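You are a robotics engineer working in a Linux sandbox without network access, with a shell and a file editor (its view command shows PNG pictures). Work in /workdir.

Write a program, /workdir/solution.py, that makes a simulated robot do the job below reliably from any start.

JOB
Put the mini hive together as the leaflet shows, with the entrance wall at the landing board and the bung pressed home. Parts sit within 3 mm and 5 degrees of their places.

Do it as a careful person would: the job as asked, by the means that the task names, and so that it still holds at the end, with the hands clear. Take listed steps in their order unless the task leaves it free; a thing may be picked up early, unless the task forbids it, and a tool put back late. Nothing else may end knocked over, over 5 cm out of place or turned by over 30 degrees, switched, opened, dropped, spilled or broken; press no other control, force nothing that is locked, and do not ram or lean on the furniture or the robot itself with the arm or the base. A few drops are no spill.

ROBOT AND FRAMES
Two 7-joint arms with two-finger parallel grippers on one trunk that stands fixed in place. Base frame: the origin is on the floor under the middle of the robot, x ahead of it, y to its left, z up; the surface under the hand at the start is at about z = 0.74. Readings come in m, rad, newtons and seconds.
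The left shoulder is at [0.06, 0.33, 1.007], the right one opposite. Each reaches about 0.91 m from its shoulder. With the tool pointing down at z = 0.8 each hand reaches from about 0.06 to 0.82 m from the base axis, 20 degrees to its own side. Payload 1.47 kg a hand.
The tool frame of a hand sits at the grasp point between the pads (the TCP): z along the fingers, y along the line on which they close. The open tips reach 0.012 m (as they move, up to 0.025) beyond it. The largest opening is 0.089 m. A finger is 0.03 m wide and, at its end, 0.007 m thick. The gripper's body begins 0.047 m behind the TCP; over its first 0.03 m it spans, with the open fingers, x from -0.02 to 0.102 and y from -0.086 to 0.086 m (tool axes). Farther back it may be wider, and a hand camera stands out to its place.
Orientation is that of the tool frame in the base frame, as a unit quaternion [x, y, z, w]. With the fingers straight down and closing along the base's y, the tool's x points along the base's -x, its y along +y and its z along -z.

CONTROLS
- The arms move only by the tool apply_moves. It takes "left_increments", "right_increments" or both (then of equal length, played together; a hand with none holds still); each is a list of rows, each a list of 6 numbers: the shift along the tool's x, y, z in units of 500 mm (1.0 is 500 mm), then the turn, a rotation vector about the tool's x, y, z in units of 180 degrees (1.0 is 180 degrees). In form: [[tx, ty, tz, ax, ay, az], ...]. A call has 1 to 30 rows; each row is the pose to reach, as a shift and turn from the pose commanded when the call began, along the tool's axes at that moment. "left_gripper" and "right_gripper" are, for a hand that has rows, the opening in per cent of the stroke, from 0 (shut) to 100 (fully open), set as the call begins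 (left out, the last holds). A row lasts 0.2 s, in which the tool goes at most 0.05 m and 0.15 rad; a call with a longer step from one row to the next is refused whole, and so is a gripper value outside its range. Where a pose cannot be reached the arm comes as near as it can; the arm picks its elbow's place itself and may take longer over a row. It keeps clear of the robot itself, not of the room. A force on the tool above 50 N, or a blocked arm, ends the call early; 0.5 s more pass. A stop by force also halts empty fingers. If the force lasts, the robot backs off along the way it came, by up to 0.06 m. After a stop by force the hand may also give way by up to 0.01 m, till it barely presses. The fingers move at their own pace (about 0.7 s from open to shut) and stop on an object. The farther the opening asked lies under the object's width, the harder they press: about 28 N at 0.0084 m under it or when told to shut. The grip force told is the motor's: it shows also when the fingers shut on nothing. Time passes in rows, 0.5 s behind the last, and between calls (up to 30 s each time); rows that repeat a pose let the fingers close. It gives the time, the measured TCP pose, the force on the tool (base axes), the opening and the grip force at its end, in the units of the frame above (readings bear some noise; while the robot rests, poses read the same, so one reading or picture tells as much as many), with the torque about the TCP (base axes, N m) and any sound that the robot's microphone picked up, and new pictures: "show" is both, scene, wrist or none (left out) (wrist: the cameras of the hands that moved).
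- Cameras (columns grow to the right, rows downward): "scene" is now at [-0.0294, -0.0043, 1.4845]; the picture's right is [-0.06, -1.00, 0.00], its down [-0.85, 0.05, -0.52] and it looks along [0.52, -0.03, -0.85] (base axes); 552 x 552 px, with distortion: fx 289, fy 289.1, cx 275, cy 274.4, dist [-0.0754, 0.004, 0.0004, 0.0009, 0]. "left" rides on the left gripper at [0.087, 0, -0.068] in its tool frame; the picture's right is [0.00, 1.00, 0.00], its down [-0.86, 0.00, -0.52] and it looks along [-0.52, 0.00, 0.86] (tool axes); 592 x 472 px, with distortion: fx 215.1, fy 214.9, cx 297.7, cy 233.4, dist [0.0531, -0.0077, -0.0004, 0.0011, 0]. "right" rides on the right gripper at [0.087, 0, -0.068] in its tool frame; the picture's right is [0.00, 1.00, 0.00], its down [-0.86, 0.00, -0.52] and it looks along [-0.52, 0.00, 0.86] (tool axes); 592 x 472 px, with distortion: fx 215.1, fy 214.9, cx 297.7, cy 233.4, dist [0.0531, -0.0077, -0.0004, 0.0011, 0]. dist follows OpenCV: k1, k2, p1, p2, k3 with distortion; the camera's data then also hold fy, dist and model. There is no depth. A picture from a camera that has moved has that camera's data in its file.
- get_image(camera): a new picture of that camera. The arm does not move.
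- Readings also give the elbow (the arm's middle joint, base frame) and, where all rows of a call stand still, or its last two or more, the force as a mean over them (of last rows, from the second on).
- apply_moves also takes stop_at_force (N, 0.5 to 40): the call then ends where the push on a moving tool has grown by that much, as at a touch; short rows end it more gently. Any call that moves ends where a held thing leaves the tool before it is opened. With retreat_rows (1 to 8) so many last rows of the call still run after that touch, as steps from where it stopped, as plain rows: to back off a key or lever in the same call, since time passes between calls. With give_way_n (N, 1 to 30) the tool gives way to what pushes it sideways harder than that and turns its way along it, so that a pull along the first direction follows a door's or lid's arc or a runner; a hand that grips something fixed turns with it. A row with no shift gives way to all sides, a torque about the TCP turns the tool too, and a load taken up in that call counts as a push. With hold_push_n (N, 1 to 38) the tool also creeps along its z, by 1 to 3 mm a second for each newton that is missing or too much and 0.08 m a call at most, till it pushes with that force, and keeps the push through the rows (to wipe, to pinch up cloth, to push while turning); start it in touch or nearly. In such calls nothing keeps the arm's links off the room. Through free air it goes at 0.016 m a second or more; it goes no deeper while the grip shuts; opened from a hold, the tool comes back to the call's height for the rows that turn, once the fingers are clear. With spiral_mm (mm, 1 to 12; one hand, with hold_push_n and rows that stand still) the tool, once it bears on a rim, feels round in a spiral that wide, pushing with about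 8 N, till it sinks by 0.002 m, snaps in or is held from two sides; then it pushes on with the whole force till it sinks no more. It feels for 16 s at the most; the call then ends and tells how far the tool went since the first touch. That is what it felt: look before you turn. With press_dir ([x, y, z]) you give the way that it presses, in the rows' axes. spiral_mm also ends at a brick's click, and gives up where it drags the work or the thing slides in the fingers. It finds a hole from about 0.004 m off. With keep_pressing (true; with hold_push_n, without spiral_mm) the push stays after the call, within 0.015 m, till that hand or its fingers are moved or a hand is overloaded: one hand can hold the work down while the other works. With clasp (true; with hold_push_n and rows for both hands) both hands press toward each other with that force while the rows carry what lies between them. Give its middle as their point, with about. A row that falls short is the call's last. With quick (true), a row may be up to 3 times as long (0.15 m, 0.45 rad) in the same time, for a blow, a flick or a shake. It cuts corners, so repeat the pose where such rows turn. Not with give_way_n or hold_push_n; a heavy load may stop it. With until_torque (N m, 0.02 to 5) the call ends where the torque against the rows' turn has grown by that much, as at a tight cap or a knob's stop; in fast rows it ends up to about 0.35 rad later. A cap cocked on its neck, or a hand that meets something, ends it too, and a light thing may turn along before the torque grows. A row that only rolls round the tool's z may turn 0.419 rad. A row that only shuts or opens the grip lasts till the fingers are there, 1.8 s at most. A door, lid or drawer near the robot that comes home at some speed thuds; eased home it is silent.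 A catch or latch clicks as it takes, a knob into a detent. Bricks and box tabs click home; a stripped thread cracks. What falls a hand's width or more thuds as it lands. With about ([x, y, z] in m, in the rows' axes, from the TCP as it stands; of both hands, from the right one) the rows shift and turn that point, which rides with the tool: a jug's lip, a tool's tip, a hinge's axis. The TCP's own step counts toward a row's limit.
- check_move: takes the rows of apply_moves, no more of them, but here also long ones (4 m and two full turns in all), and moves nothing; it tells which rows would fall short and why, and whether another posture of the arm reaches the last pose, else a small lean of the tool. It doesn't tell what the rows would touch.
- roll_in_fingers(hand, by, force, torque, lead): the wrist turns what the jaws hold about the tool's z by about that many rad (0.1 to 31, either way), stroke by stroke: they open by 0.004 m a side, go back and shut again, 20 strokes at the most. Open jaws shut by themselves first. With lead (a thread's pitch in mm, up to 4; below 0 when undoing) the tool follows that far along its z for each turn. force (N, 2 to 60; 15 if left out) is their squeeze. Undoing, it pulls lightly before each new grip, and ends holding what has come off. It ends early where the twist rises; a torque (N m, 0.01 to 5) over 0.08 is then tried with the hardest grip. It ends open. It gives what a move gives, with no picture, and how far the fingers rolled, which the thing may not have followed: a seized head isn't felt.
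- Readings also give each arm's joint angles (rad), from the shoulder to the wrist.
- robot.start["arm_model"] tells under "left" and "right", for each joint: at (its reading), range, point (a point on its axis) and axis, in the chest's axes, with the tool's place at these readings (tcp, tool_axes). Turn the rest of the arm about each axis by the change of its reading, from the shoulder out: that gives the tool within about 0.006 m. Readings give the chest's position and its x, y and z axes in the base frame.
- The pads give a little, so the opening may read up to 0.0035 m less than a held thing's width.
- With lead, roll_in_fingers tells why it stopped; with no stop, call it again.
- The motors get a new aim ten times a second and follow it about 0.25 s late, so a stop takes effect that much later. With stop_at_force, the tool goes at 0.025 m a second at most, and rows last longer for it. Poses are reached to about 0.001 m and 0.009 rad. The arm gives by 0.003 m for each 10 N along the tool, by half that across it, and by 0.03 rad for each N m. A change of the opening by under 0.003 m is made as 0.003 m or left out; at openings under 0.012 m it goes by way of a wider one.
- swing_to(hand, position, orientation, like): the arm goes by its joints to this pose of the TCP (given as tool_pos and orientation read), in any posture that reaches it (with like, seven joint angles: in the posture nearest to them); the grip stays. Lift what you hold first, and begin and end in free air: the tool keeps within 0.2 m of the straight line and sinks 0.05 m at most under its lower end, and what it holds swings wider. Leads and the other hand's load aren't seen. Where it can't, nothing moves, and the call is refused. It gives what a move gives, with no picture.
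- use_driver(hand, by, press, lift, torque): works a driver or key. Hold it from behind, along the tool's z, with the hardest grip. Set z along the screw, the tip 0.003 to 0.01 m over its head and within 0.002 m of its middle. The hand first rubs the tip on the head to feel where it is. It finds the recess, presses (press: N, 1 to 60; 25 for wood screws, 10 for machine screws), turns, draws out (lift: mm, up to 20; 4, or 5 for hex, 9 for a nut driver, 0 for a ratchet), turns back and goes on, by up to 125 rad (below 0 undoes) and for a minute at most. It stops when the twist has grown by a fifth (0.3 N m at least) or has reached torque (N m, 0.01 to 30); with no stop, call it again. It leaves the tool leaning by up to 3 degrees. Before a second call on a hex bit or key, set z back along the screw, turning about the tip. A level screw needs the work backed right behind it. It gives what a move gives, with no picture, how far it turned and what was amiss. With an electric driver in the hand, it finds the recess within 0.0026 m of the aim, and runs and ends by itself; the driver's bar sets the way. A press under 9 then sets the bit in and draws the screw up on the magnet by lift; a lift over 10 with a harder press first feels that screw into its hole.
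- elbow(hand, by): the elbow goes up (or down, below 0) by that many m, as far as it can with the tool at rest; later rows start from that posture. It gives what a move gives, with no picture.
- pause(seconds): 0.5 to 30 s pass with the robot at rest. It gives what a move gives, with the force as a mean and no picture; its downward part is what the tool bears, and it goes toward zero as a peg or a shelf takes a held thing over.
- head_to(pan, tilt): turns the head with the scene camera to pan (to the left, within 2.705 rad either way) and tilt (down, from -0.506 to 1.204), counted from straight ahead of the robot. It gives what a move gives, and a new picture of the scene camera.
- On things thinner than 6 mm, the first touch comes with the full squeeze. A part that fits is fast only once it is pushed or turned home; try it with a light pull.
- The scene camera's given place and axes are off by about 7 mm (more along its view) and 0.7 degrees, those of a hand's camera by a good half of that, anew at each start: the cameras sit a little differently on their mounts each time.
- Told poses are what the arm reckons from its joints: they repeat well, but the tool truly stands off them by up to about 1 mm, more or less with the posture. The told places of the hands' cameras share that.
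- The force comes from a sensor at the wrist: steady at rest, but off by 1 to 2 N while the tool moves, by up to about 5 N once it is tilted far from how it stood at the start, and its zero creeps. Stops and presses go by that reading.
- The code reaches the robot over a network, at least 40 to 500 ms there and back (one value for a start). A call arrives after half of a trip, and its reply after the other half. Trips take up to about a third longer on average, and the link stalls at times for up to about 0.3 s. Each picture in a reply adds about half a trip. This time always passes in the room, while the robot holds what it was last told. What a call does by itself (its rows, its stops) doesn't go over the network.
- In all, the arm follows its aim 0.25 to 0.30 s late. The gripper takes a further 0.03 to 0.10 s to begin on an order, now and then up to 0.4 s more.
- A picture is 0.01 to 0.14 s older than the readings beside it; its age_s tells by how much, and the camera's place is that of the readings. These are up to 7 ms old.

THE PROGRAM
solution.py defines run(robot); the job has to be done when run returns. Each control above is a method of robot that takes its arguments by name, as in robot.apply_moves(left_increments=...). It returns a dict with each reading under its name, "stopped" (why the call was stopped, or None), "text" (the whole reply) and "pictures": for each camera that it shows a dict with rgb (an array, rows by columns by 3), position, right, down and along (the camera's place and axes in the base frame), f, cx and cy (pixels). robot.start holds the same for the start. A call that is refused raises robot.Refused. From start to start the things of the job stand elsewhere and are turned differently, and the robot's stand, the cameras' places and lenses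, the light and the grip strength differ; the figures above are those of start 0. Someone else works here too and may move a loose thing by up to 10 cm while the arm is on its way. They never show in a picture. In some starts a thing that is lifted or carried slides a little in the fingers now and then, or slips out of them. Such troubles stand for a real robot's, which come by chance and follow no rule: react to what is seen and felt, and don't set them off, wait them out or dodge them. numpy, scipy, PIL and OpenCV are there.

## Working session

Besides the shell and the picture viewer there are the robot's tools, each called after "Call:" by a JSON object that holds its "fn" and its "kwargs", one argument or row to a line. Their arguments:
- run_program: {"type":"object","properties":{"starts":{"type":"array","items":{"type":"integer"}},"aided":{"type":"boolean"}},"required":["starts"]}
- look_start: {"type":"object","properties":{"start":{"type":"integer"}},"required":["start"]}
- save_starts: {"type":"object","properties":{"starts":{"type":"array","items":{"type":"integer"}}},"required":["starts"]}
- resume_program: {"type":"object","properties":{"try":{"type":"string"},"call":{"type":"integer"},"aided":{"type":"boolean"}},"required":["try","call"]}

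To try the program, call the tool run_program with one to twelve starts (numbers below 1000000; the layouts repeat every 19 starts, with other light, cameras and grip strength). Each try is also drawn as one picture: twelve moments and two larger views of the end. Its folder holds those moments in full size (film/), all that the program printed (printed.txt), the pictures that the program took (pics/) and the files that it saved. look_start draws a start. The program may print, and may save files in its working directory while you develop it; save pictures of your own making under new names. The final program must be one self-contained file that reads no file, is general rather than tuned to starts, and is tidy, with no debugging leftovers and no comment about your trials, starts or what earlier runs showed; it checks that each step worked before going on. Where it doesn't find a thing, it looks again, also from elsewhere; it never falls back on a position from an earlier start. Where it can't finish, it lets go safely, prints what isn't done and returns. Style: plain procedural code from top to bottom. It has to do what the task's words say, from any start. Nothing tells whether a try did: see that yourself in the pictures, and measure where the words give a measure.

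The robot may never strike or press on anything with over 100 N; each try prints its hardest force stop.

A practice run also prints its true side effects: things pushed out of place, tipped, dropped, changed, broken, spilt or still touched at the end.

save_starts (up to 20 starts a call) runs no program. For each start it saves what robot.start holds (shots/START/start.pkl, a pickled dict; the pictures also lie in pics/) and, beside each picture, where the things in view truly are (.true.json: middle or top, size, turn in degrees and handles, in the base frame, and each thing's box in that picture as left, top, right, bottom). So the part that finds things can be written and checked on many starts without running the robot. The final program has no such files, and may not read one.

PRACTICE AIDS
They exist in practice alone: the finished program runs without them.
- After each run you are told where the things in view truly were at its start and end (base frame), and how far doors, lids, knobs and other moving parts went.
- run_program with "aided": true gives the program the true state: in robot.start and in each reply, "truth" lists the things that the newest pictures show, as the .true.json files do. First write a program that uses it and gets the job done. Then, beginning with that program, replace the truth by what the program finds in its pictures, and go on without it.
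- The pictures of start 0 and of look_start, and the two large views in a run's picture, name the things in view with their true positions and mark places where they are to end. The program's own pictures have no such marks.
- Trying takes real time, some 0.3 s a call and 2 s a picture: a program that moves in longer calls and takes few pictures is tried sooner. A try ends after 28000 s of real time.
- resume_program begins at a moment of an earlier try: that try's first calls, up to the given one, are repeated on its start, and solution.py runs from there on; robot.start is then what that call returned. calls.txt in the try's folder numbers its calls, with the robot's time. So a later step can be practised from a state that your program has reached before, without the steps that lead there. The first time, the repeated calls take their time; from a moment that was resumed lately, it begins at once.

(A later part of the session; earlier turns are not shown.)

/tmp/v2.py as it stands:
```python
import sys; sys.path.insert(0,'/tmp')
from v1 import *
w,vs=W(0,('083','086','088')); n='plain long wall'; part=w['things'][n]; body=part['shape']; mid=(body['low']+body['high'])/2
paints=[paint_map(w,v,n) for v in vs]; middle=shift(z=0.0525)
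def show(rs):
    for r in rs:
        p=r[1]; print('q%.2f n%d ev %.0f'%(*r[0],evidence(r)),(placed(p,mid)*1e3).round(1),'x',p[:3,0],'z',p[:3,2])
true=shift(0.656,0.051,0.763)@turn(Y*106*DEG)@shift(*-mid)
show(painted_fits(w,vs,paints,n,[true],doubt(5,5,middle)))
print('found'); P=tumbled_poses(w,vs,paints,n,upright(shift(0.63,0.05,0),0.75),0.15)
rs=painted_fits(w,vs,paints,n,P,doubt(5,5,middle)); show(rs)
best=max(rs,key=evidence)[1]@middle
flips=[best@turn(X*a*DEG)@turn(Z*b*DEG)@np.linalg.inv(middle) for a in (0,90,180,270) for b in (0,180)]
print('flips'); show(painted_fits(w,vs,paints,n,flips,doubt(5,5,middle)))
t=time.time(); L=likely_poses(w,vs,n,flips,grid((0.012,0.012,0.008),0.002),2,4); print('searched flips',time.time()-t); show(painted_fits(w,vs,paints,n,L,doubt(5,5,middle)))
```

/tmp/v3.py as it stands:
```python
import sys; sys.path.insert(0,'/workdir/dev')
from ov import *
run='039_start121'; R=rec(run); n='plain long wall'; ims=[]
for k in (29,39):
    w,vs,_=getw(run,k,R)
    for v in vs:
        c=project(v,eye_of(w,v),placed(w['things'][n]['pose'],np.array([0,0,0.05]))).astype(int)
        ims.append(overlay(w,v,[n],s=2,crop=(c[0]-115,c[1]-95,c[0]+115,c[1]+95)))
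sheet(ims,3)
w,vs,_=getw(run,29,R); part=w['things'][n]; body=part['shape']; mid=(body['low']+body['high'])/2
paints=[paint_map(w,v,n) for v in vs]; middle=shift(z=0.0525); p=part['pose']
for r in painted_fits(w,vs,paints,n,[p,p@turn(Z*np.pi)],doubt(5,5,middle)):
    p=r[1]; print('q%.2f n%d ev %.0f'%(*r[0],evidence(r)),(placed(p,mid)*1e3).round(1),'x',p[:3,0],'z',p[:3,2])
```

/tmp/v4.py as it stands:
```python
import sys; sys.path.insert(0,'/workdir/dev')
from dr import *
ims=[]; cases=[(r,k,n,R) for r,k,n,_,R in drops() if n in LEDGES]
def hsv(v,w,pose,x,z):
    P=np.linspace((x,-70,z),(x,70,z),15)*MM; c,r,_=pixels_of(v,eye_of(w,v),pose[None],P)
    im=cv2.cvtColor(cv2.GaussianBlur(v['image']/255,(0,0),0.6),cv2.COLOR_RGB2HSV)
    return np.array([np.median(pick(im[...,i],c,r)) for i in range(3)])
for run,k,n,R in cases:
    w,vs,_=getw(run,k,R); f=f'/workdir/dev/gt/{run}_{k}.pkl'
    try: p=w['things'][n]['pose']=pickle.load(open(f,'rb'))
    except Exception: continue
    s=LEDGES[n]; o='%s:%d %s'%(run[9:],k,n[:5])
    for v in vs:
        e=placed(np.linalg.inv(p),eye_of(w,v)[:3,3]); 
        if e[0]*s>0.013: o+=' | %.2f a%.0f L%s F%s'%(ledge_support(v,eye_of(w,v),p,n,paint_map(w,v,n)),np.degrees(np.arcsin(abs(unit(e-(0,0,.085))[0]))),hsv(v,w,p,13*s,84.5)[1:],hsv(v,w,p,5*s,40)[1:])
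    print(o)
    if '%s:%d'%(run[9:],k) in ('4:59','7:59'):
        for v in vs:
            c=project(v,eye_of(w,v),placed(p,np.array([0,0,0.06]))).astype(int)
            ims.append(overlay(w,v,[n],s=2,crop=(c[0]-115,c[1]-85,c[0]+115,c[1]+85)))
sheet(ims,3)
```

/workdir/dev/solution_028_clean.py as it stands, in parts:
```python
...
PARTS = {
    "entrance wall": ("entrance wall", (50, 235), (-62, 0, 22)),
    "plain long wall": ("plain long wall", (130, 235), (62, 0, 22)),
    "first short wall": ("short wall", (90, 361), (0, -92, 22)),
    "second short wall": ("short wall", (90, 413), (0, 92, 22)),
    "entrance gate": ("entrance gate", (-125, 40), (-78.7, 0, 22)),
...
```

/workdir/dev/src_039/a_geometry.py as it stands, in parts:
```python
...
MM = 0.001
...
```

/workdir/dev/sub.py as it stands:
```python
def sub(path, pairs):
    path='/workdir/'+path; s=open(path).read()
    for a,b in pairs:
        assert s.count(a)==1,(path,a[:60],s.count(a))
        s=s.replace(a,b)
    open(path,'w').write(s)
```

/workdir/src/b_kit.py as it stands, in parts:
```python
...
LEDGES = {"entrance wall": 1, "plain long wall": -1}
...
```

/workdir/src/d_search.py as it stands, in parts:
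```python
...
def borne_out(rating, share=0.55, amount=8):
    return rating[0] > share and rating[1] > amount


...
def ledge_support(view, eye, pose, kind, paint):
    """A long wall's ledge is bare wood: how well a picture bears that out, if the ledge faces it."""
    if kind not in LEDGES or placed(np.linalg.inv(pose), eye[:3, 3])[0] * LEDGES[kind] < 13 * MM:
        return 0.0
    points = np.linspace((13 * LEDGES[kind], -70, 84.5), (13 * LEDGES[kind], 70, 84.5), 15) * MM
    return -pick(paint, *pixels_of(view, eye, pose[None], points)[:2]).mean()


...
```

View /tmp/a.png

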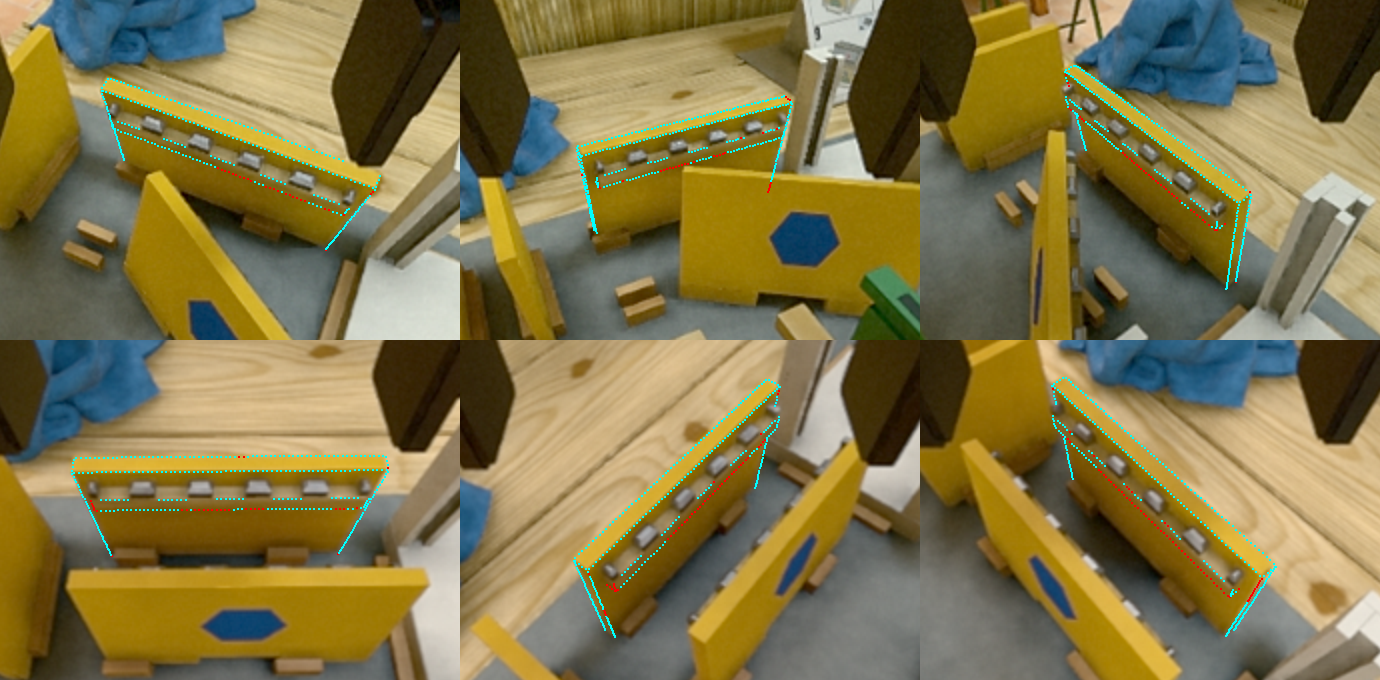

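```bash
cd /workdir; export OMP_NUM_THREADS=1 OPENBLAS_NUM_THREADS=1; python3 - <<'E'
import sys; sys.path.insert(0,'dev')
from sub import sub
sub('src/d_search.py',[
('''"""A long wall's ledge is bare wood: how well''','''"""The spacers on a long wall's ledge are bare: how well'''),
('''    points = np.linspace((13 * LEDGES[kind], -70, 84.5), (13 * LEDGES[kind], 70, 84.5), 15) * MM
''','''    points = np.array([(11 * LEDGES[kind], y, 94) for y in (-48, -16, 16, 48)]) * MM
'''),
])
E
cd dev; python3 /tmp/v4.py | sed -E 's/ a[0-9]+ L\[[^]]*\] F\[[^]]*\]//g' | grep "|"; python3 /tmp/v3.py; python3 /tmp/v2.py | tail -3; timeout 450 python3 tp.py $(cat /tmp/lw.txt) 2>/dev/null | cut -c1-150
```

```text
0:56 entra | 0.60 | 0.30 | 0.15
11:57 entra | 0.60 | 0.30 | 0.30
11:60 plain | 0.60 | 0.60 | 0.60
2:59 plain | 0.60 | 0.60 | 0.45
4:59 plain | 0.60 | 0.60 | 0.60
7:59 plain | 0.60 | 0.60 | 0.60
q0.96 n285 ev 134 [648.7  59.3 802.8] x [-0.99 -0.   -0.14] z [-0.14  0.    0.99]
q0.91 n364 ev 155 [640.8  59.2 801.8] x [0.99 0.   0.15] z [-0.15  0.    0.99]
q0.86 n303 ev 111 [656.2  51.3 757.4] x [ 0.19 -0.    0.98] z [-0.98 -0.    0.19]
q0.83 n300 ev 99 [654.1  51.4 755.5] x [ 0.27 -0.    0.96] z [ 0.96  0.01 -0.27]
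q0.93 n403 ev 174 [656.1  51.3 763.1] x [-0.27  0.   -0.96] z [ 0.96  0.01 -0.27]
BAD 4:59 plain long wall q0.83 n334 #0 err [-6. -0. -1.] tilt 0/8 1s
13 of 14 ok; q: [0.91, 0.92, 0.94, 0.94, 0.95, 0.95, 0.96, 0.97, 0.98, 0.99, 0.99, 1.02] ranks [0, 0, 0, 0, 0, 0, 0, 0, 0, 0, 0, 0]
```

```bash
cd /workdir; ls; ls dev src; wc -l src/*.py; cat dev/build.sh; cat /tmp/lw.txt
```

```text
dev
pics
runs
shots
solution.py
src
start0
dev:
T.py
acc.py
ba.py
base.py
bplan.py
bplan2.py
brief.py
build.sh
cal0L.npy
cal0R.npy
cal2R.npy
cam.py
cb.py
col.py
col2.py
crown.py
ctrue.py
dims.py
dims2.py
dims3.py
dims4.py
dr.py
dr2.py
dropbuild.sh
drops.py
ev.py
ex1.py
ex2.py
ex3.py
ex4.py
ex5.py
fp.py
fw.py
g1.py
g2.py
g3.py
gmap.py
gplan.py
gplan2.py
gplan3.py
gt
gt8.py
hold.py
hold2.py
homes.py
hs.py
kin.py
lost.py
o1.py
o2.py
ov.py
p2.py
pads.py
pb.py
pb2.py
pb3.py
plantest.py
pm.py
pt.py
pt2.py
rect.py
resume.py
roofcal.py
rp.py
selfc.py
sheet.py
solution_028_clean.py
spy.py
src_015
src_018
src_025
src_027
src_039
sub.py
t_kit.py
t_survey.py
tb.py
tb2.py
tb3.py
tb4.py
tp.py
tt.py
v.png
w1.py
w2.py
wall.py
wcases.pkl
wcases.py
wdbg.py
wplan.py
wprof.py

src:
a_geometry.py
b_kit.py
c_vision.py
d_search.py
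e_plan.py
f_motion.py
g_look.py
h_build.py
z_run.py
  175 src/a_geometry.py
  143 src/b_kit.py
  167 src/c_vision.py
  233 src/d_search.py
  410 src/e_plan.py
  149 src/f_motion.py
  136 src/g_look.py
  302 src/h_build.py
   22 src/z_run.py
 1737 total
#!/bin/bash
cd /workdir; cat src/*.py > solution.py; if [ "$1" != clean ] && [ -f dev/spy.py ]; then cat dev/spy.py >> solution.py; fi; python3 -c "import ast;ast.parse(open('solution.py').read())"
0:56 0:59 11:57 11:60 15:56 17:56 17:59 2:56 2:59 4:56 4:59 7:56 7:59 8:56
```

```bash
cd /workdir; cat src/d_search.py; cat dev/tp.py
```

```text
# ---------------------------------------------------------------- searching

def borne_out(rating, share=0.55, amount=8):
    return rating[0] > share and rating[1] > amount


def edge_maps(view, tolerance):
    """For eight directions: how much more clearly than usual an edge runs within tolerance pixels."""
    image = cv2.GaussianBlur(np.sqrt(view["image"] + 4), (0, 0), 0.9)
    right, down = (cv2.Sobel(image, cv2.CV_32F, dx, 1 - dx, scale=1 / 8) for dx in (1, 0))
    steps = [np.linalg.norm(right * np.cos(a) + down * np.sin(a), axis=2) for a in np.arange(8) * np.pi / 8]
    disc = cv2.getStructuringElement(cv2.MORPH_ELLIPSE, (2 * tolerance + 1,) * 2)
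    maps = []
    for k in range(8):
        clear = (steps[k] - 2 * steps[k - 4]).clip(0).astype(np.float32)
        near = cv2.GaussianBlur(cv2.dilate(clear / (clear + 0.15), disc), (0, 0), 0.6 * tolerance)
        maps.append((near - cv2.blur(near, (41, 41))) * view["inside"])
    return np.array(maps)


def grid(reach, step):
    """Shifts that fill a box of this reach along x, y and z."""
    return step * np.array(list(itertools.product(*(range(-round(r / step), round(r / step) + 1) for r in reach))))


def likely_poses(world, views, name, poses, shifts, tolerance, count):
    """Among all these poses under all these shifts, the few that the pictures' edges bear out best."""
    trial = {"mount": world["mount"], "things": {name: dict(world["things"][name])}}
    scores = np.zeros((len(poses), len(shifts)))
    for view in views:
        maps, eye = edge_maps(view, tolerance), eye_of(world, view)
        for k, pose in enumerate(poses):
            trial["things"][name]["pose"] = pose
            points, directions = seen_edges(trial, view, name, anywhere=True)
            thinned = np.linspace(0, len(points) - 1, min(len(points), 120)).astype(int)
            points, directions = points[thinned], directions[thinned]
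            _, normals, length = edge_pixels(view, eye, pose, points, directions)
            turned = np.rint(np.arctan2(normals[:, 1], normals[:, 0]) * 8 / np.pi).astype(int) % 8
            to_pixels = eye[:3, :3] @ view["lens"].T
            at = ((placed(pose, points) - eye[:3, 3]) @ to_pixels).T.astype(np.float32)[:, None]
            cols, rows, depth = at + (shifts @ to_pixels).T.astype(np.float32)[..., None]
            depth = depth.clip(1e-4)
            cols = (cols / depth + 0.5).clip(0, maps.shape[2] - 1).astype(np.int32)
            rows = (rows / depth + 0.5).clip(0, maps.shape[1] - 1).astype(np.int32)
            scores[k] += maps[turned, rows, cols] @ length.clip(0, 2) / max(length.clip(0, 2).sum(), 1e-6)
    best = []
    for flat in np.argsort(-scores, axis=None)[:400]:
        k, m = np.unravel_index(flat, scores.shape)
        pose = shift(*shifts[m]) @ poses[k]
        if all((abs(twist_between(other, pose)) > np.repeat((0.012, 0.25), 3)).any() for other in best):
            best.append(pose)
        if len(best) == count:
            break
    return best


def fits_from(world, views, name, poses, firm, reach):
    """Fit a thing from each of these poses; gives the ratings with the poses that came of it."""
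    thing, results = world["things"][name], []
    for pose in poses:
        thing["pose"] = pose
        results.append((fit(world, views, {name: firm}, (reach, 3))[name], thing["pose"]))
    return results


def search(world, views, name, poses, shifts, firm, tolerance=2, count=4):
    """Put a thing at the pose that fits the pictures best; returns how well it fits, as fit does."""
    likely = likely_poses(world, views, name, poses, shifts, tolerance, count)
    results = fits_from(world, views, name, likely, firm, 2 * tolerance + 1)
    rating, world["things"][name]["pose"] = max(results, key=lambda r: r[0][0] * r[0][1] / (r[0][1] + 15))
    return rating


def paint_map(world, view, name):
    """Above 0 where a picture shows a part's paint, below 0 where it does not, and 0 where that tells nothing."""
    if PARTS[name][0] not in PAINTS:
        return np.zeros(view["inside"].shape)
    paint, eye = PAINTS[PARTS[name][0]][0], eye_of(world, view)
    hue, saturation, value = cv2.split(cv2.cvtColor(cv2.GaussianBlur(view["image"] / 255, (0, 0), 1), cv2.COLOR_RGB2HSV))
    rows, cols = np.mgrid[1:hue.shape[0]:3, 1:hue.shape[1]:3]
    ends = placed(eye, np.stack([cols, rows, np.ones_like(cols)], -1).reshape(-1, 3) @ np.linalg.inv(view["lens"]).T)
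    unlike = ["hive floor"] + [other for other, (kind, _, _) in PARTS.items() if kind not in PAINTS or PAINTS[kind][0] != paint]
    covered, taken = (cv2.resize(hidden(eye[:3, 3], ends, bodies_of(world, ["board", name] + left_out) + view["blockers"])
                                 .reshape(rows.shape).astype(np.float32), hue.shape[::-1]) > 0 for left_out in ([], unlike))
    painted = (hue > paint[0]) & (hue < paint[1]) & (saturation + 0.2 * value > paint[2])
    return np.where(painted, 1.0 * ~taken, -0.6 * ~covered) * view["inside"]


def box_faces(middle, half):
    """Points all over a box, and the outward area that each stands for."""
    points, areas = [], []
    for axis, side in itertools.product(np.eye(3), (-1, 1)):
        counts = np.where((axis > 0) | (half == half.min()), 1, 5)
        face = np.array(list(itertools.product(*((2 * np.arange(n) + 1) / n - 1 for n in counts)))) + side * axis
        points += list(middle + face * half)
        areas += [4 * side * axis * half.prod() / half / len(face)] * len(face)
    return np.array(points), np.array(areas)


def pixels_of(view, eye, poses, points):
    """For many poses at once: the columns, rows and depths of a thing's points."""
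    to_pixels = (view["lens"] @ np.linalg.inv(eye)[:3] @ poses).astype(np.float32)
    cols, rows, depth = (to_pixels[..., :3] @ points.T.astype(np.float32) + to_pixels[..., 3:]).transpose(1, 0, 2)
    depth = depth.clip(0.05)
    return cols / depth, rows / depth, depth


def pick(maps, cols, rows, *layers):
    return maps[(*layers, (rows + 0.5).clip(0, maps.shape[-2] - 1).astype(int), (cols + 0.5).clip(0, maps.shape[-1] - 1).astype(int))]


def edge_support(view, eye, poses, edges, steps):
    """For many poses at once: how well a picture's edges bear each one out."""
    seen_from = np.linalg.inv(poses)[:, :3] @ eye[:, 3]
    cols, rows, _ = pixels_of(view, eye, poses, edges[:, 0])
    to_cols, to_rows, _ = pixels_of(view, eye, poses, edges[:, 0] + MM * edges[:, 1])
    turned = np.rint(np.arctan2(to_cols - cols, rows - to_rows) * 8 / np.pi).astype(int) % 8
    shows = np.maximum(*(seen_from @ edges[:, k].T - (edges[:, k] * edges[:, 0]).sum(1) for k in (2, 3))) > 0
    return (pick(steps, cols, rows, turned) * shows).sum(1) / (shows.sum(1) + 10)


def paint_support(view, eye, poses, kind, paint):
    """For many poses at once: how much of a part's paint a picture shows there, less what it lacks."""
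    if kind not in PAINTS:
        return np.zeros(len(poses))
    points, areas = box_faces(*np.array(PAINTS[kind][1:]) * MM)
    seen_from = np.linalg.inv(poses)[:, :3] @ eye[:, 3]
    facing = (seen_from @ areas.T - (areas * points).sum(1)).clip(0) / np.linalg.norm(seen_from, axis=1, keepdims=True)
    return 2 * (pick(paint, *pixels_of(view, eye, poses, points)[:2]) * facing).sum(1) / np.linalg.norm(areas, axis=1).sum()


def ledge_support(view, eye, pose, kind, paint):
    """The spacers on a long wall's ledge are bare: how well a picture bears that out, if the ledge faces it."""
    if kind not in LEDGES or placed(np.linalg.inv(pose), eye[:3, 3])[0] * LEDGES[kind] < 13 * MM:
        return 0.0
    points = np.array([(11 * LEDGES[kind], y, 94) for y in (-48, -16, 16, 48)]) * MM
    return -pick(paint, *pixels_of(view, eye, pose[None], points)[:2]).mean()


def tumbled_poses(world, views, paints, name, spot, reach):
    """The likeliest poses of a part that lies anyhow within reach of a spot.

    Random poses that rest on the board or the hive are thinned to the best and scattered again, ever more finely.
    """
    body, kind, dice = world["things"][name]["shape"], PARTS[name][0], np.random.default_rng(0)
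    middle, corners = (body["low"] + body["high"]) / 2, corners_of(body["solids"])
    edges = body["edges"][np.linspace(0, len(body["edges"]) - 1, 110).astype(int)]
    hive = world["things"]["hive floor"]["pose"][:3, 3]
    places = np.c_[spot[:2, 3] + dice.uniform(-reach, reach, (60000, 2)), dice.uniform(-0.01, 0.02, 60000)]
    places[::4, 2] = dice.uniform(0, 0.15, 15000)
    quaternions = dice.normal(size=(len(places), 4))
    quaternions[1::4, :2], places[1::4, 2] = 0, 0
    turns = Rotation.from_quat(quaternions)
    for spread in np.geomspace(1, 0.06, 12):
        poses = np.tile(np.eye(4), (len(places), 1, 1))
        poses[:, :3, :3] = turns.as_matrix()
        poses[:, :2, 3] = places[:, :2] - poses[:, :2, :3] @ middle
        poses[:, 2, 3] = hive[2] + places[:, 2] - (poses[:, 2, :3] @ corners.T).min(1)
        scores = np.zeros(len(poses))
        for view, paint in zip(views, paints):
            scores += edge_support(view, eye_of(world, view), poses, edges, edge_maps(view, round(2 + 5 * spread)))
            scores += paint_support(view, eye_of(world, view), poses, kind, cv2.GaussianBlur(paint, (0, 0), 2 + 4 * spread))
        ceiling = np.where((abs(places[:, :2] - hive[:2]) < (0.1, 0.13)).all(1), 0.15, 0.02)
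        scores[(places[:, 2] < -0.012) | (places[:, 2] > ceiling)] = -np.inf
        order, leaders = np.argsort(-scores)[:3000], []
        while len(order) and len(leaders) < 8 + 200 * spread:
            leaders.append(order[0])
            errors = pose_errors(poses[order[:1]].repeat(len(order), 0), poses[order])
            order = order[(np.linalg.norm(errors[:, :3], axis=1) > 0.015) | (np.linalg.norm(errors[:, 3:], axis=1) > 0.3)]
        parents = np.resize(leaders, 12000)
        scatter = spread * (np.arange(len(parents)) >= len(leaders))[:, None]
        places = places[parents] + dice.normal(0, 0.012, (len(parents), 3)) * scatter * (1, 1, 0.5)
        turns = Rotation.from_rotvec(dice.normal(0, 0.25, (len(parents), 3)) * scatter) * turns[parents]
    return poses[leaders[:8]]


def evidence(result):
    """By how much a fit's edges are borne out more often than not; standing upright counts for a little."""
    (share, amount), pose = result
    return amount * (share - 0.5 + 0.01 * pose[2, 2] + 0.03 * (pose[2, 2] > 0.99999))


def painted_fits(world, views, paints, name, poses, firm):
    """Like fits_from, with a little more for each fit that has the part's paint where it should be."""
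    kind, results = PARTS[name][0], []
    for (share, amount), pose in fits_from(world, views, name, poses, firm, 5):
        painted = np.mean([paint_support(view, eye_of(world, view), pose[None], kind, paint) for view, paint in zip(views, paints)])
        bare = np.mean([ledge_support(view, eye_of(world, view), pose, kind, paint) for view, paint in zip(views, paints)])
        results.append(((share + min(0.4 * painted, 0.08) + 0.12 * bare, amount), pose))
    return results


def resting_doubt(name, pose):
    """How far a part may be from the pose in which it was seen at rest."""
    middle = shift(z=SHAPES[PARTS[name][0]]["high"][2] / 2)
    if name == "cork bung":
        return doubt(2, (5, 5, 1), middle)
    return doubt(1.5, 1, middle) if tilted(pose) else doubt((3, 3, 0.7), (0.1, 0.1, 1.5))


def search_tumbled(world, views, name, rested, spot, reach):
    """Find a part near where it last rested, or else on any side within reach of a spot, but not where another part is."""
    part, board = world["things"][name], world["things"]["board"]["pose"]
    body, paints = part["shape"], [paint_map(world, view, name) for view in views]
    near = [nudged(rested, np.r_[0 * Z, Z * a * DEG]) for a in (-4, 0, 4)]
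    near = likely_poses(world, views, name, near, grid((0.03, 0.03, 0), 0.002), 2, 3)
    rating, part["pose"] = max(painted_fits(world, views, paints, name, near, resting_doubt(name, rested)), key=evidence)
    if borne_out(rating, 0.68 if name == "entrance gate" else 0.78, 30):
        return rating
    middle, thin = shift(z=body["high"][2] / 2), np.eye(3)[np.argmin(body["high"] - body["low"])]
    results = painted_fits(world, views, paints, name, tumbled_poses(world, views, paints, name, spot, reach), doubt(5, 5, middle))
    best = max(results, key=evidence)[1] @ middle
    flips = [best @ turn(thin * a * DEG) @ turn(Z * b * DEG) @ np.linalg.inv(middle) for a in (0, 90, 180, 270) for b in (0, 180)]
    flips += likely_poses(world, views, name, flips, grid((0.012, 0.012, 0.008), 0.002), 2, 6)
    results += painted_fits(world, views, paints, name, flips, doubt(5, 5, middle))
    stands = [upright(pose @ middle, board[2, 3]) for _, pose in sorted(results, key=evidence)[-4:]]
    results += painted_fits(world, views, paints, name, stands, doubt((5, 5, 0.5), (0.03, 0.03, 5)))
    for solids, other in bodies_of(world, ("board", name)):
        results = [r for r in results if np.median(gap_to(solids, placed(np.linalg.inv(other) @ r[1], body["edges"][:, 0]))) > 0.003]
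    results = [r for r in results if gap_to(GROUND, placed(np.linalg.inv(board) @ r[1], body["edges"][:, 0])).min() > -0.006]
    rating, part["pose"] = max(results, key=evidence, default=((0, 0), spot))
    if PARTS[name][0] == "short wall" and part["pose"][2, 2] < 0:
        part["pose"] = part["pose"] @ middle @ turn(X * np.pi) @ np.linalg.inv(middle)
    return rating


def packed_kit():
    """The work board with the hive floor and the parts in their holders, as one shape."""
    members = [(SHAPES["board"], np.eye(4)), (SHAPES["hive floor"], JIG)]
    members += [(SHAPES[kind], shift(*np.array(holder) * MM)) for kind, holder, _ in PARTS.values() if holder]
    solids = [solid(placed(pose, s["corners"]) / MM) for member, pose in members for s in member["solids"]]
    edges = np.concatenate([member["edges"] + np.outer((1, 0, 0, 0), pose[:3, 3]) for member, pose in members])
    return {"solids": solids, "edges": edges}
from dr import *
from multiprocessing import Pool
import os
def locate_any(world, views, name, last, reach): return 0,search_tumbled(world, views, name, last, last, reach)
def err(w,name,t):
    p=w['things'][name]['pose']; sh=w['things'][name]['shape']
    c=placed(p,(sh['low']+sh['high'])/2); e=(c-t['centre'])*1e3; tilt=np.degrees(np.arccos(np.clip(p[2,2],-1,1)))
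    if 'short' in name: tilt=min(tilt,180-tilt)
    return e,tilt,np.linalg.norm(e)<4 and abs(tilt-t['tilt'])<4
def world_of(run,k,R,name):
    w,vs,_=getw(run,k,R)
    for r2,k2,n2,_,_ in D:
        if r2==run and k2<k and os.path.exists(f'/workdir/dev/gt/{run}_{k2}.pkl'):
            w['things'][n2]={'shape':SHAPES[PARTS[n2][0]],'pose':pickle.load(open(f'/workdir/dev/gt/{run}_{k2}.pkl','rb'))}
    return w,vs
def one(run):
    out=[]
    for r2,k,name,how,R in D:
        if r2!=run or (len(sys.argv)>1 and '%s:%d'%(run[9:],k) not in sys.argv[1:]): continue
        w,vs=world_of(run,k,R,name); t=truth_of(run,k,name,R); t0=time.time()
        if t['centre'][2]<0.7 or (name=='crown board') or (name=='hive roof' and not t['tilt']): continue
        if os.environ.get('GT') and os.path.exists(f'/workdir/dev/gt/{run}_{k}.pkl'): continue
        sh=w['things'][name]['shape']
        j,r=locate_any(w,vs,name,*((shift(*(np.array(t['centre'])-(sh['low']+sh['high'])/2)),0.005) if os.environ.get('GT') else (w['things'][name]['pose'],0.15))); e,tilt,ok=err(w,name,t); p=w['things'][name]['pose']
        ok or print(run,k,flush=True,file=sys.stderr)
        pickle.dump(p,open(f'/tmp/found_{run}_{k}.pkl','wb')); f=f'/workdir/dev/gt/{run}_{k}.pkl'
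        out.append('%s %s:%d %s q%.2f n%d #%d err %s tilt %.0f/%d %.0fs'%('ok ' if ok else 'BAD',run[9:],k,name,*r,j,e.round(),tilt,t['tilt'],time.time()-t0))
        if 0:
            sh=w['things'][name]['shape']; locate_any(w,vs,name,shift(*(np.array(t['centre'])-(sh['low']+sh['high'])/2)),0.005); ok=err(w,name,t)[2]; out[-1]+=' gt %d'%ok
        if ok and not os.path.exists(f): pickle.dump(w['things'][name]['pose'],open(f,'wb'))
    return out
D=drops()
if __name__=='__main__':
    os.makedirs('gt',exist_ok=True)
    with Pool(2) as P: out=sum(P.map(one,sorted({d[0] for d in D}),1),[])
    print('\n'.join(o for o in out if o.startswith('BAD') or len(out)<14)); good=[o for o in out if o.startswith('ok')]; print(len(good),'of',len(out),'ok; q:',sorted(float(o.split(' q')[1][:4]) for o in good)[:12],'ranks',sorted(int(o.split('#')[1].split()[0]) for o in good)[-12:])
```

```bash
cd /workdir; export OMP_NUM_THREADS=1 OPENBLAS_NUM_THREADS=1; python3 - <<'E'
import sys; sys.path.insert(0,'dev')
from sub import sub
sub('src/d_search.py',[('''    if borne_out(rating, 0.68 if name == "entrance gate" else 0.78, 30):''','''    if borne_out(rating, 0.68 if name == "entrance gate" else 0.85 if PARTS[name][0] in LEDGES else 0.78, 30):''')])
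E
dev/build.sh; cd dev; time python3 tp.py $(cat /tmp/lw.txt); cp solution_028_clean.py ../solution.py; cat dr.py | head -20
```

```text
14 of 14 ok; q: [0.91, 0.92, 0.94, 0.94, 0.95, 0.95, 0.96, 0.97, 0.98, 0.99, 0.99, 0.99] ranks [0, 0, 0, 0, 0, 0, 0, 0, 0, 0, 0, 0]
from ov import *
import re
def drops(pat='017'):
    out=[]
    for d in sorted(glob.glob(f'/workdir/runs/{pat}_*')):
        run=d.split('/')[-1]; R=rec(run)
        for l in open(d+'/log.txt'):
            m=re.search(r'DROP#(\d+) (.*) (lift|traverse) (\d+)',l)
            if m: out.append((run,int(m[1]),m[2],m[3]+m[4],R))
    return out
def truth_of(run,k,name,R):
    r=R[k]; kind=PARTS[name][0]; c=[t for t in r['truth'] if t['name']==kind]
    others=[p[:2,3] for n,p in r['poses'].items() if n!=name and n in PARTS and PARTS[n][0]==kind]
    c=[t for t in c if all(np.linalg.norm(np.array(t['centre'][:2])-o)>0.004 for o in others)]
    return min(c,key=lambda t:np.linalg.norm(np.array(t['centre'][:2])-r['poses'][name][:2,3])) if c else None
if __name__=='__main__':
    D=drops()
    for name in PARTS:
        print(name)
        for run,k,n,how,R in D:
real	2m21.288s
user	3m50.713s
sys	0m23.054s
```

```bash
cd /workdir; cat src/h_build.py src/z_run.py
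```

```text
# ---------------------------------------------------------------- building

# kind: how high over its seat a part meets its guides, how low it has to be to count as in them and
# the play it has there along x and y (mm), and by how much it may sag or swivel in the grip (degrees)
FITS = {
    "entrance wall": (105, 3, (0.6, 0.8), 0.15),
    "plain long wall": (105, 3, (0.6, 0.8), 0.15),
    "short wall": (105, 3, (0.8, 0.6), 0.15),
    "entrance gate": (19, 12, (0.5, 0.8), 0.25),
    "wax frame": (15, 3, (1.0, 1.5), 0.3),
    "frame feeder": (15, 3, (1.0, 1.5), 0.3),
    "crown board": (0, 3, (2.0, 2.0), 1.0),
    "cork bung": (6, 8, (0.8, 0.8), 2.0),
    "hive roof": (21, 5, (1.5, 1.5), 0.6),
}
# How near to its place a cover has to be seen (mm) to be left there at once.
SLACK = {"crown board": 1.8, "hive roof": 1.9}
# Where to try, in units of that play, when a part meets the rim of its guides.
TRIALS = ((0, 0), (0, 0), (1.2, 0), (-1.2, 0), (0, 1.2), (0, -1.2), (1.2, 1.2), (-1.2, -1.2), (1.2, -1.2), (-1.2, 1.2),
          (2.4, 0), (-2.4, 0), (0, 2.4), (0, -2.4))


def still_there(job, name, views):
    """Refine a lying part's pose from these pictures; fails if it is not where it was."""
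    world, part = job["world"], job["world"]["things"][name]
    before = part["pose"]
    if not borne_out(fit(world, views, {name: resting_doubt(name, before)})[name]):
        part["pose"] = before
        raise Mishap(f"the {name} is not where it was")


def holds_something(job, hand):
    return opening_of(job, hand) > 0.003 and job["reading"][hand + "_grasp_force"] > 5


def check_grip(job, name, plan):
    if not (holds_something(job, plan["hand"]) and plan["width"] - 0.005 < opening_of(job, plan["hand"]) < plan["widest"]):
        raise Mishap(f"the {name} is not between the fingers")


def grasp(job, name, plan):
    """Grip a part. A grip that is not reached stays noted, so that the next plan differs."""
    hand, part = plan["hand"], job["world"]["things"][name]
    job["balked"].append(part["pose"] @ plan["first"])
    if not travel(job, hand, plan["entry"], plan["posture"]):
        raise Mishap(f"the {hand} arm finds no way to the {name}")
    if opening_of(job, hand) < 0.08:
        set_fingers(job, hand, FULL_OPENING)
    still_there(job, name, [look(job, hand)])
    set_fingers(job, hand, plan["gape"])
    glide(job, hand, part["pose"] @ plan["first"] @ plan["out"])
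    still_there(job, name, [look(job, hand)])
    goal = part["pose"] @ plan["first"]
    glide(job, hand, goal @ plan["out"])
    feel(job, hand, goal, 0.005, 6)
    if apart(tool_of(job, hand), goal, 2.5, 1.5):
        raise Mishap(f"the fingers do not get round the {name}")
    # The pads centre and square a flat part, but leave it as it lies within their plane.
    keep, origin = (1, 0, 1, 0, 1, name == "entrance gate"), goal @ np.linalg.inv(plan["tool"])
    plan["tool"] = plan["tool"] @ twist_pose(twist_between(goal, tool_of(job, hand)) * keep)
    set_fingers(job, hand, 0)
    check_grip(job, name, plan)
    job["balked"].pop()
    plan["origin"] = origin


def lift(job, plan):
    hand, start = plan["hand"], job["aim"][plan["hand"]]
    glide(job, hand, raised(start, 0.02), 0.007)
    glide(job, hand, at_height(start, plan["lift"]), 0.03)


def view_hive(job, name, hand):
    """Pictures from the working hand and the watching one. The hive is put where they show it."""
    world, things = job["world"], job["world"]["things"]
    views = [look(job, camera) for camera in (hand, OTHER[hand]) if job["post"][camera] != "parked"]
    before = things["hive floor"]["pose"]
    rating = fit(world, views[:1], {"hive floor": doubt((1.5, 1.5, 1), (0.08, 0.08, 0.5))})["hive floor"]
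    change = things["hive floor"]["pose"] @ np.linalg.inv(before) if borne_out(rating, amount=20) else np.eye(4)
    things["hive floor"]["pose"] = before
    for member in ["hive floor"] + job["done"]:
        things[member]["pose"] = change @ things[member]["pose"]
    for view in views[1:]:
        fit(world, [view], {"hive floor": doubt(0.01, 0.002)}, (3, 2), drifts=[(view, doubt(1, 0.15))])
    if name == "cork bung":
        fit(world, views, {"crown board": doubt((1.5, 1.5, 0.7), (0.08, 0.08, 0.5))})
    return views


def sight(job, name, plan):
    """Find where the hive stands and how the held part sits. Returns the tool's pose on the part."""
    world, hand, part = job["world"], plan["hand"], job["world"]["things"][name]
    check_grip(job, name, plan)
    tool, sag = tool_of(job, hand), FITS[PARTS[name][0]][3] if plan["to hive"] else 1.5
    unsure = 1.5 * tilted(plan["origin"])
    part["pose"] = gripped = tool @ np.linalg.inv(plan["tool"])
    views = view_hive(job, name, hand)
    slid = [tool @ turn(Y * a * DEG) @ np.linalg.inv(plan["tool"]) for a in range(-24, 25, 2)]
    shifts = grid((0.018, 0, 0.018), 0.0015) @ tool[:3, :3].T
    if_slid = search(world, views, name, slid, shifts, doubt((2, 0.4, 2), (sag, 1, sag), plan["tool"]), count=3)
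    slid_pose, part["pose"] = part["pose"], gripped
    as_gripped = fit(world, views, {name: doubt(0.4 + unsure * (X + Z), sag + unsure * Y, plan["tool"])})[name]
    if borne_out(if_slid) and if_slid[0] > as_gripped[0] + 0.08:
        plan["tool"], part["pose"] = np.linalg.inv(slid_pose) @ tool, slid_pose
    elif not borne_out(as_gripped, 0.45):
        raise Mishap(f"the {name} sits askew in the fingers")
    return np.linalg.inv(part["pose"]) @ tool


def sink(job, hand, bottom, mouth):
    """Lower the held part by feel, slowly where it may meet something. Returns the height that is left."""
    touched = lower(job, hand, bottom + mouth - 0.006, 0.001, 3.5)
    if not touched or tool_of(job, hand)[2, 3] < bottom + mouth - 0.004:
        for _ in range(3):
            if job["aim"][hand][2, 3] > bottom + 0.012:
                lower(job, hand, bottom + 0.005, 0.004, 9)
            elif tool_of(job, hand)[2, 3] > bottom + 0.0015:
                lower(job, hand, bottom - 0.004, 0.001, 6)
    return tool_of(job, hand)[2, 3] - bottom


def set_in(job, name, plan):
    """Carry the held part to the hive and lower it into its seat."""
    world, hand = job["world"], plan["hand"]
    mouth, caught, play, _ = FITS[PARTS[name][0]]
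    mouth, size = mouth * MM, world["things"][name]["shape"]["high"]
    stand_off = shift(*world["things"]["hive floor"]["pose"][:3, 0] * (-0.015 if name == "entrance gate" else 0))
    above = at_least(world, stand_off @ seat_near(world, name, plan["goal"]), carry_height(name)) @ plan["tool"]
    glide(job, hand, above, 0.03, via=at_height(above, plan["lift"]))
    watch(job, OTHER[hand])
    grip = sight(job, name, plan)
    glide(job, hand, at_least(world, seat_near(world, name, plan["goal"]), carry_height(name)) @ grip)
    for trial in TRIALS:
        hover = (seat_near(world, name, plan["goal"]) @ grip)[2, 3] + mouth + 0.006
        if job["aim"][hand][2, 3] > hover:
            lower(job, hand, hover, 0.005, 5)
        else:
            glide(job, hand, at_height(job["aim"][hand], hover), 0.008)
        grip = sight(job, name, plan)
        goal = seat_near(world, name, plan["goal"]) @ shift(*np.multiply(trial, play) * MM) @ grip
        glide(job, hand, raised(goal, mouth + 0.005), 0.01)
        settle(job, hand, raised(goal, mouth + 0.005), np.linalg.inv(grip)[:3, 3], 2 * size[:2].max(), 0.4 * min(play))
        if sink(job, hand, goal[2, 3], mouth) < caught * MM:
            return
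    raise Mishap(f"the {name} does not go in")


def slide_home(job, name, plan):
    """Grip a part that was just seen a little off its place on the hive, and shift it by that much without lifting it."""
    seen = job["world"]["things"][name]["pose"]
    errors = error_between(seen, seat_near(job["world"], name, seen)) * (1, 1, 0, 0, 0, 1)
    grasp(job, name, plan)
    glide(job, plan["hand"], nudged(plan["origin"], errors) @ plan["tool"])


def stand_up(job, name, plan):
    """Carry the held part to its free patch of the board and set it down there by feel."""
    hand, goal = plan["hand"], plan["goal"]
    glide(job, hand, at_height(goal @ plan["tool"], plan["lift"]), 0.03)
    for height in (0.04, 0.008):
        glide(job, hand, raised(goal @ sight(job, name, plan), height), 0.02)
    if not lower(job, hand, job["aim"][hand][2, 3] - 0.014, 0.001, 3):
        raise Mishap(f"the {name} does not touch the board")
    job["world"]["things"][name]["pose"] = goal


def let_go(job, plan):
    hand = plan["hand"]
    set_fingers(job, hand, max(plan["width"], opening_of(job, hand)) + 0.0045)
    glide(job, hand, job["aim"][hand] @ plan["out"], 0.01)


def put_back(job, name, plan):
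    """Set the held part down where it was taken, by feel; failing that, on what lies under it."""
    world, hand = job["world"], plan["hand"]
    goal = plan["origin"] @ plan["tool"]
    world["things"][name]["pose"] = plan["origin"]
    with contextlib.suppress(Mishap):
        if np.linalg.norm((goal - job["aim"][hand])[:2, 3]) > 0.01:
            glide(job, hand, at_height(goal, plan["lift"]), 0.02, via=at_height(job["aim"][hand], plan["lift"]))
        for x, y in TRIALS[2:6]:
            lower(job, hand, goal[2, 3] - 0.002, 0.004, 5)
            if tool_of(job, hand)[2, 3] < goal[2, 3] + 0.004:
                return
            glide(job, hand, shift(x * MM, y * MM, tool_of(job, hand)[2, 3] + 0.005 - goal[2, 3]) @ goal)
    lower(job, hand, goal[2, 3] - 0.002, 0.004, 5)


def press_bung(job):
    """Press the bung with the shut fingertips till it is heard to snap home. Returns the hand that did it."""
    world = job["world"]
    top = seats_of(world, "cork bung")[0] @ shift(z=0.019)
    tips = [top @ pinch(0 * Z, -Z, turn(Z * a * DEG)[:3, 0], 0, 0) for a in range(0, 360, 30)]
    for hand in sorted(HANDS, key=lambda hand: np.linalg.norm(shoulder_of(job, hand) - top[:3, 3])):
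        take_turn(job, hand, watch)
        set_fingers(job, hand, 0)
        if travel_to_one_of(job, hand, [at_least(world, tip, travel_height(job)) for tip in tips], np.zeros(12)):
            break
    else:
        raise Mishap("the cork bung is out of reach")
    tip = at_height(job["aim"][hand], tips[0][2, 3])
    # Under load the arm yields away from its shoulder. Pressing a little toward it keeps the crown board still.
    way = unit(0.27 * unit((shoulder_of(job, hand) - tip[:3, 3]) * (1, 1, 0)) - Z)
    if not feel(job, hand, raised(tip, 0.012), 0.005, 6):
        feel(job, hand, raised(tip, -0.003), 0.002, 6)
    for force in (16, 24, 32, 38, 38):
        if not job["snapped"]:
            move(job, hand, [job["aim"][hand]] * 10, hold_push_n=force, press_dir=(way @ tip[:3, :3]).tolist())
    move(job, hand, line(job["aim"][hand], shift(*-0.05 * way) @ job["aim"][hand], 0.01))
    glide(job, hand, raised(tip, 0.04), 0.01)
    return hand


def seen_on_hive(job, name, hand):
    """Look for a part in its seat, and from more sides if need be; it may also have stuck on its way down."""
    world, part = job["world"], job["world"]["things"][name]
    last = part["pose"]
    part["pose"] = seat_near(world, name, last)
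    set_fingers(job, hand, FULL_OPENING)
    if name in COVERS:
        rise(job, hand)
        face(job, hand, raised(world["things"]["hive floor"]["pose"], 0.09)[:3, 3], -40 * SIDE[hand], 48)
    views = view_hive(job, name, hand)
    part["pose"] = seat = seat_near(world, name, last)
    if borne_out(fit(world, views, {name: doubt(1.5, 0.7)})[name], 0.64):
        return True
    rise(job, hand)
    views += filter(None, [look_at(job, hand, seat[:3, 3], heading, 25) for heading in (-40, 40)])
    height = (FITS[PARTS[name][0]][0] + 10) * MM / 2
    if borne_out(search(world, views, name, [raised(seat, height)], grid((0.015, 0.015, height), 0.003), doubt(3, 4)), 0.6):
        return True
    part["pose"] = last
    return False


def is_within(world, name, mm, degrees):
    pose = world["things"][name]["pose"]
    return not apart(seat_near(world, name, pose), pose, mm, degrees)


def make_plan(job, name):
    """Plan for the hand on the part's side, or for the other one where that is awkward."""
    things = job["world"]["things"]
    near = "left" if twist_between(things["hive floor"]["pose"], things[name]["pose"])[1] > 0 else "right"
    far = OTHER[near]
    for planner, turns in ((plan_setting_in, ((near, watch), (far, park), (near, park))),
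                           (plan_standing_up, ((far, park), (near, park)))):
        costs = {}
        for hand, wait in turns:
            take_turn(job, hand, wait)
            plan = planner(job, name, hand)
            costs[hand] = plan["cost"] if plan else np.inf
            if costs[hand] < 9:
                break
        else:
            if costs[far] < costs[near]:
                take_turn(job, far)
                plan = planner(job, name, far)
        if plan:
            return {**plan, "to hive": planner is plan_setting_in}
    raise Mishap(f"the {name} is out of reach")


def carry_out(job, name, plan):
    """Take a part to its goal and let go of it. After a mishap, put it back or note where it was lost, and return False."""
    hand, part = plan["hand"], job["world"]["things"][name]
    try:
        if name == "crown board" and is_within(job["world"], name, 8, 3):
            slide_home(job, name, plan)
        else:
            grasp(job, name, plan)
            lift(job, plan)
            (set_in if plan["to hive"] else stand_up)(job, name, plan)
        let_go(job, plan)
        return True
    except Mishap as mishap:
        print(f"Starting over: {mishap}.")
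        if "origin" in plan and holds_something(job, hand):
            put_back(job, name, plan)
        elif "origin" in plan:
            part["pose"] = tool_of(job, hand) @ np.linalg.inv(plan["tool"])
        let_go(job, plan)
        return False


def install(job, name):
    """Put one part in its place. Where that goes wrong, find the part again and start over."""
    world, part = job["world"], job["world"]["things"][name]
    for attempt in range(8):
        plan, job["snapped"] = make_plan(job, name), False
        arrived = carry_out(job, name, plan)
        hand = press_bung(job) if arrived and plan["to hive"] and name == "cork bung" else plan["hand"]
        at_hive = np.linalg.norm((seats_of(world, name)[0] - part["pose"])[:2, 3]) < 0.04
        seen = at_hive and seen_on_hive(job, name, hand)
        allowed = SLACK[name] if name in SLACK and attempt < 5 else 2.5
        if job["snapped"] if name == "cork bung" else seen and is_within(world, name, allowed, 3):
            return
        if not seen:
            find_again(job, name, part["pose"] if arrived else plan.get("origin", part["pose"]))
    raise Mishap(f"the {name} could not be put in")


def run(robot):
    start = robot.start
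    chest = shift(*start["chest position"])
    chest[:3, :3] = Rotation.from_matrix(np.array(start["chest axes"]).T).as_matrix()
    world = {"things": {}, "mount": {camera: np.eye(4) for camera in HANDS + ("scene",)}}
    job = {"robot": robot, "reading": start, "arms": start["arm_model"], "chest": chest, "world": world,
           "post": dict.fromkeys(HANDS), "done": [], "balked": [], "snapped": False}
    job["aim"] = {hand: tool_of(job, hand) for hand in HANDS}
    try:
        survey(job)
        for name in PARTS:
            install(job, name)
            job["done"].append(name)
            if name == "cork bung" and not is_within(world, "crown board", SLACK["crown board"], 3):
                install(job, "crown board")
        print("The hive is built.")
    except (Mishap, robot.Refused) as trouble:
        print(f"Stopped: {trouble}. Not put in: {', '.join(name for name in PARTS if name not in job['done'])}.")
    for hand in HANDS:
        if job["post"][hand]:
            with contextlib.suppress(Mishap, robot.Refused):
                park(job, hand)
```

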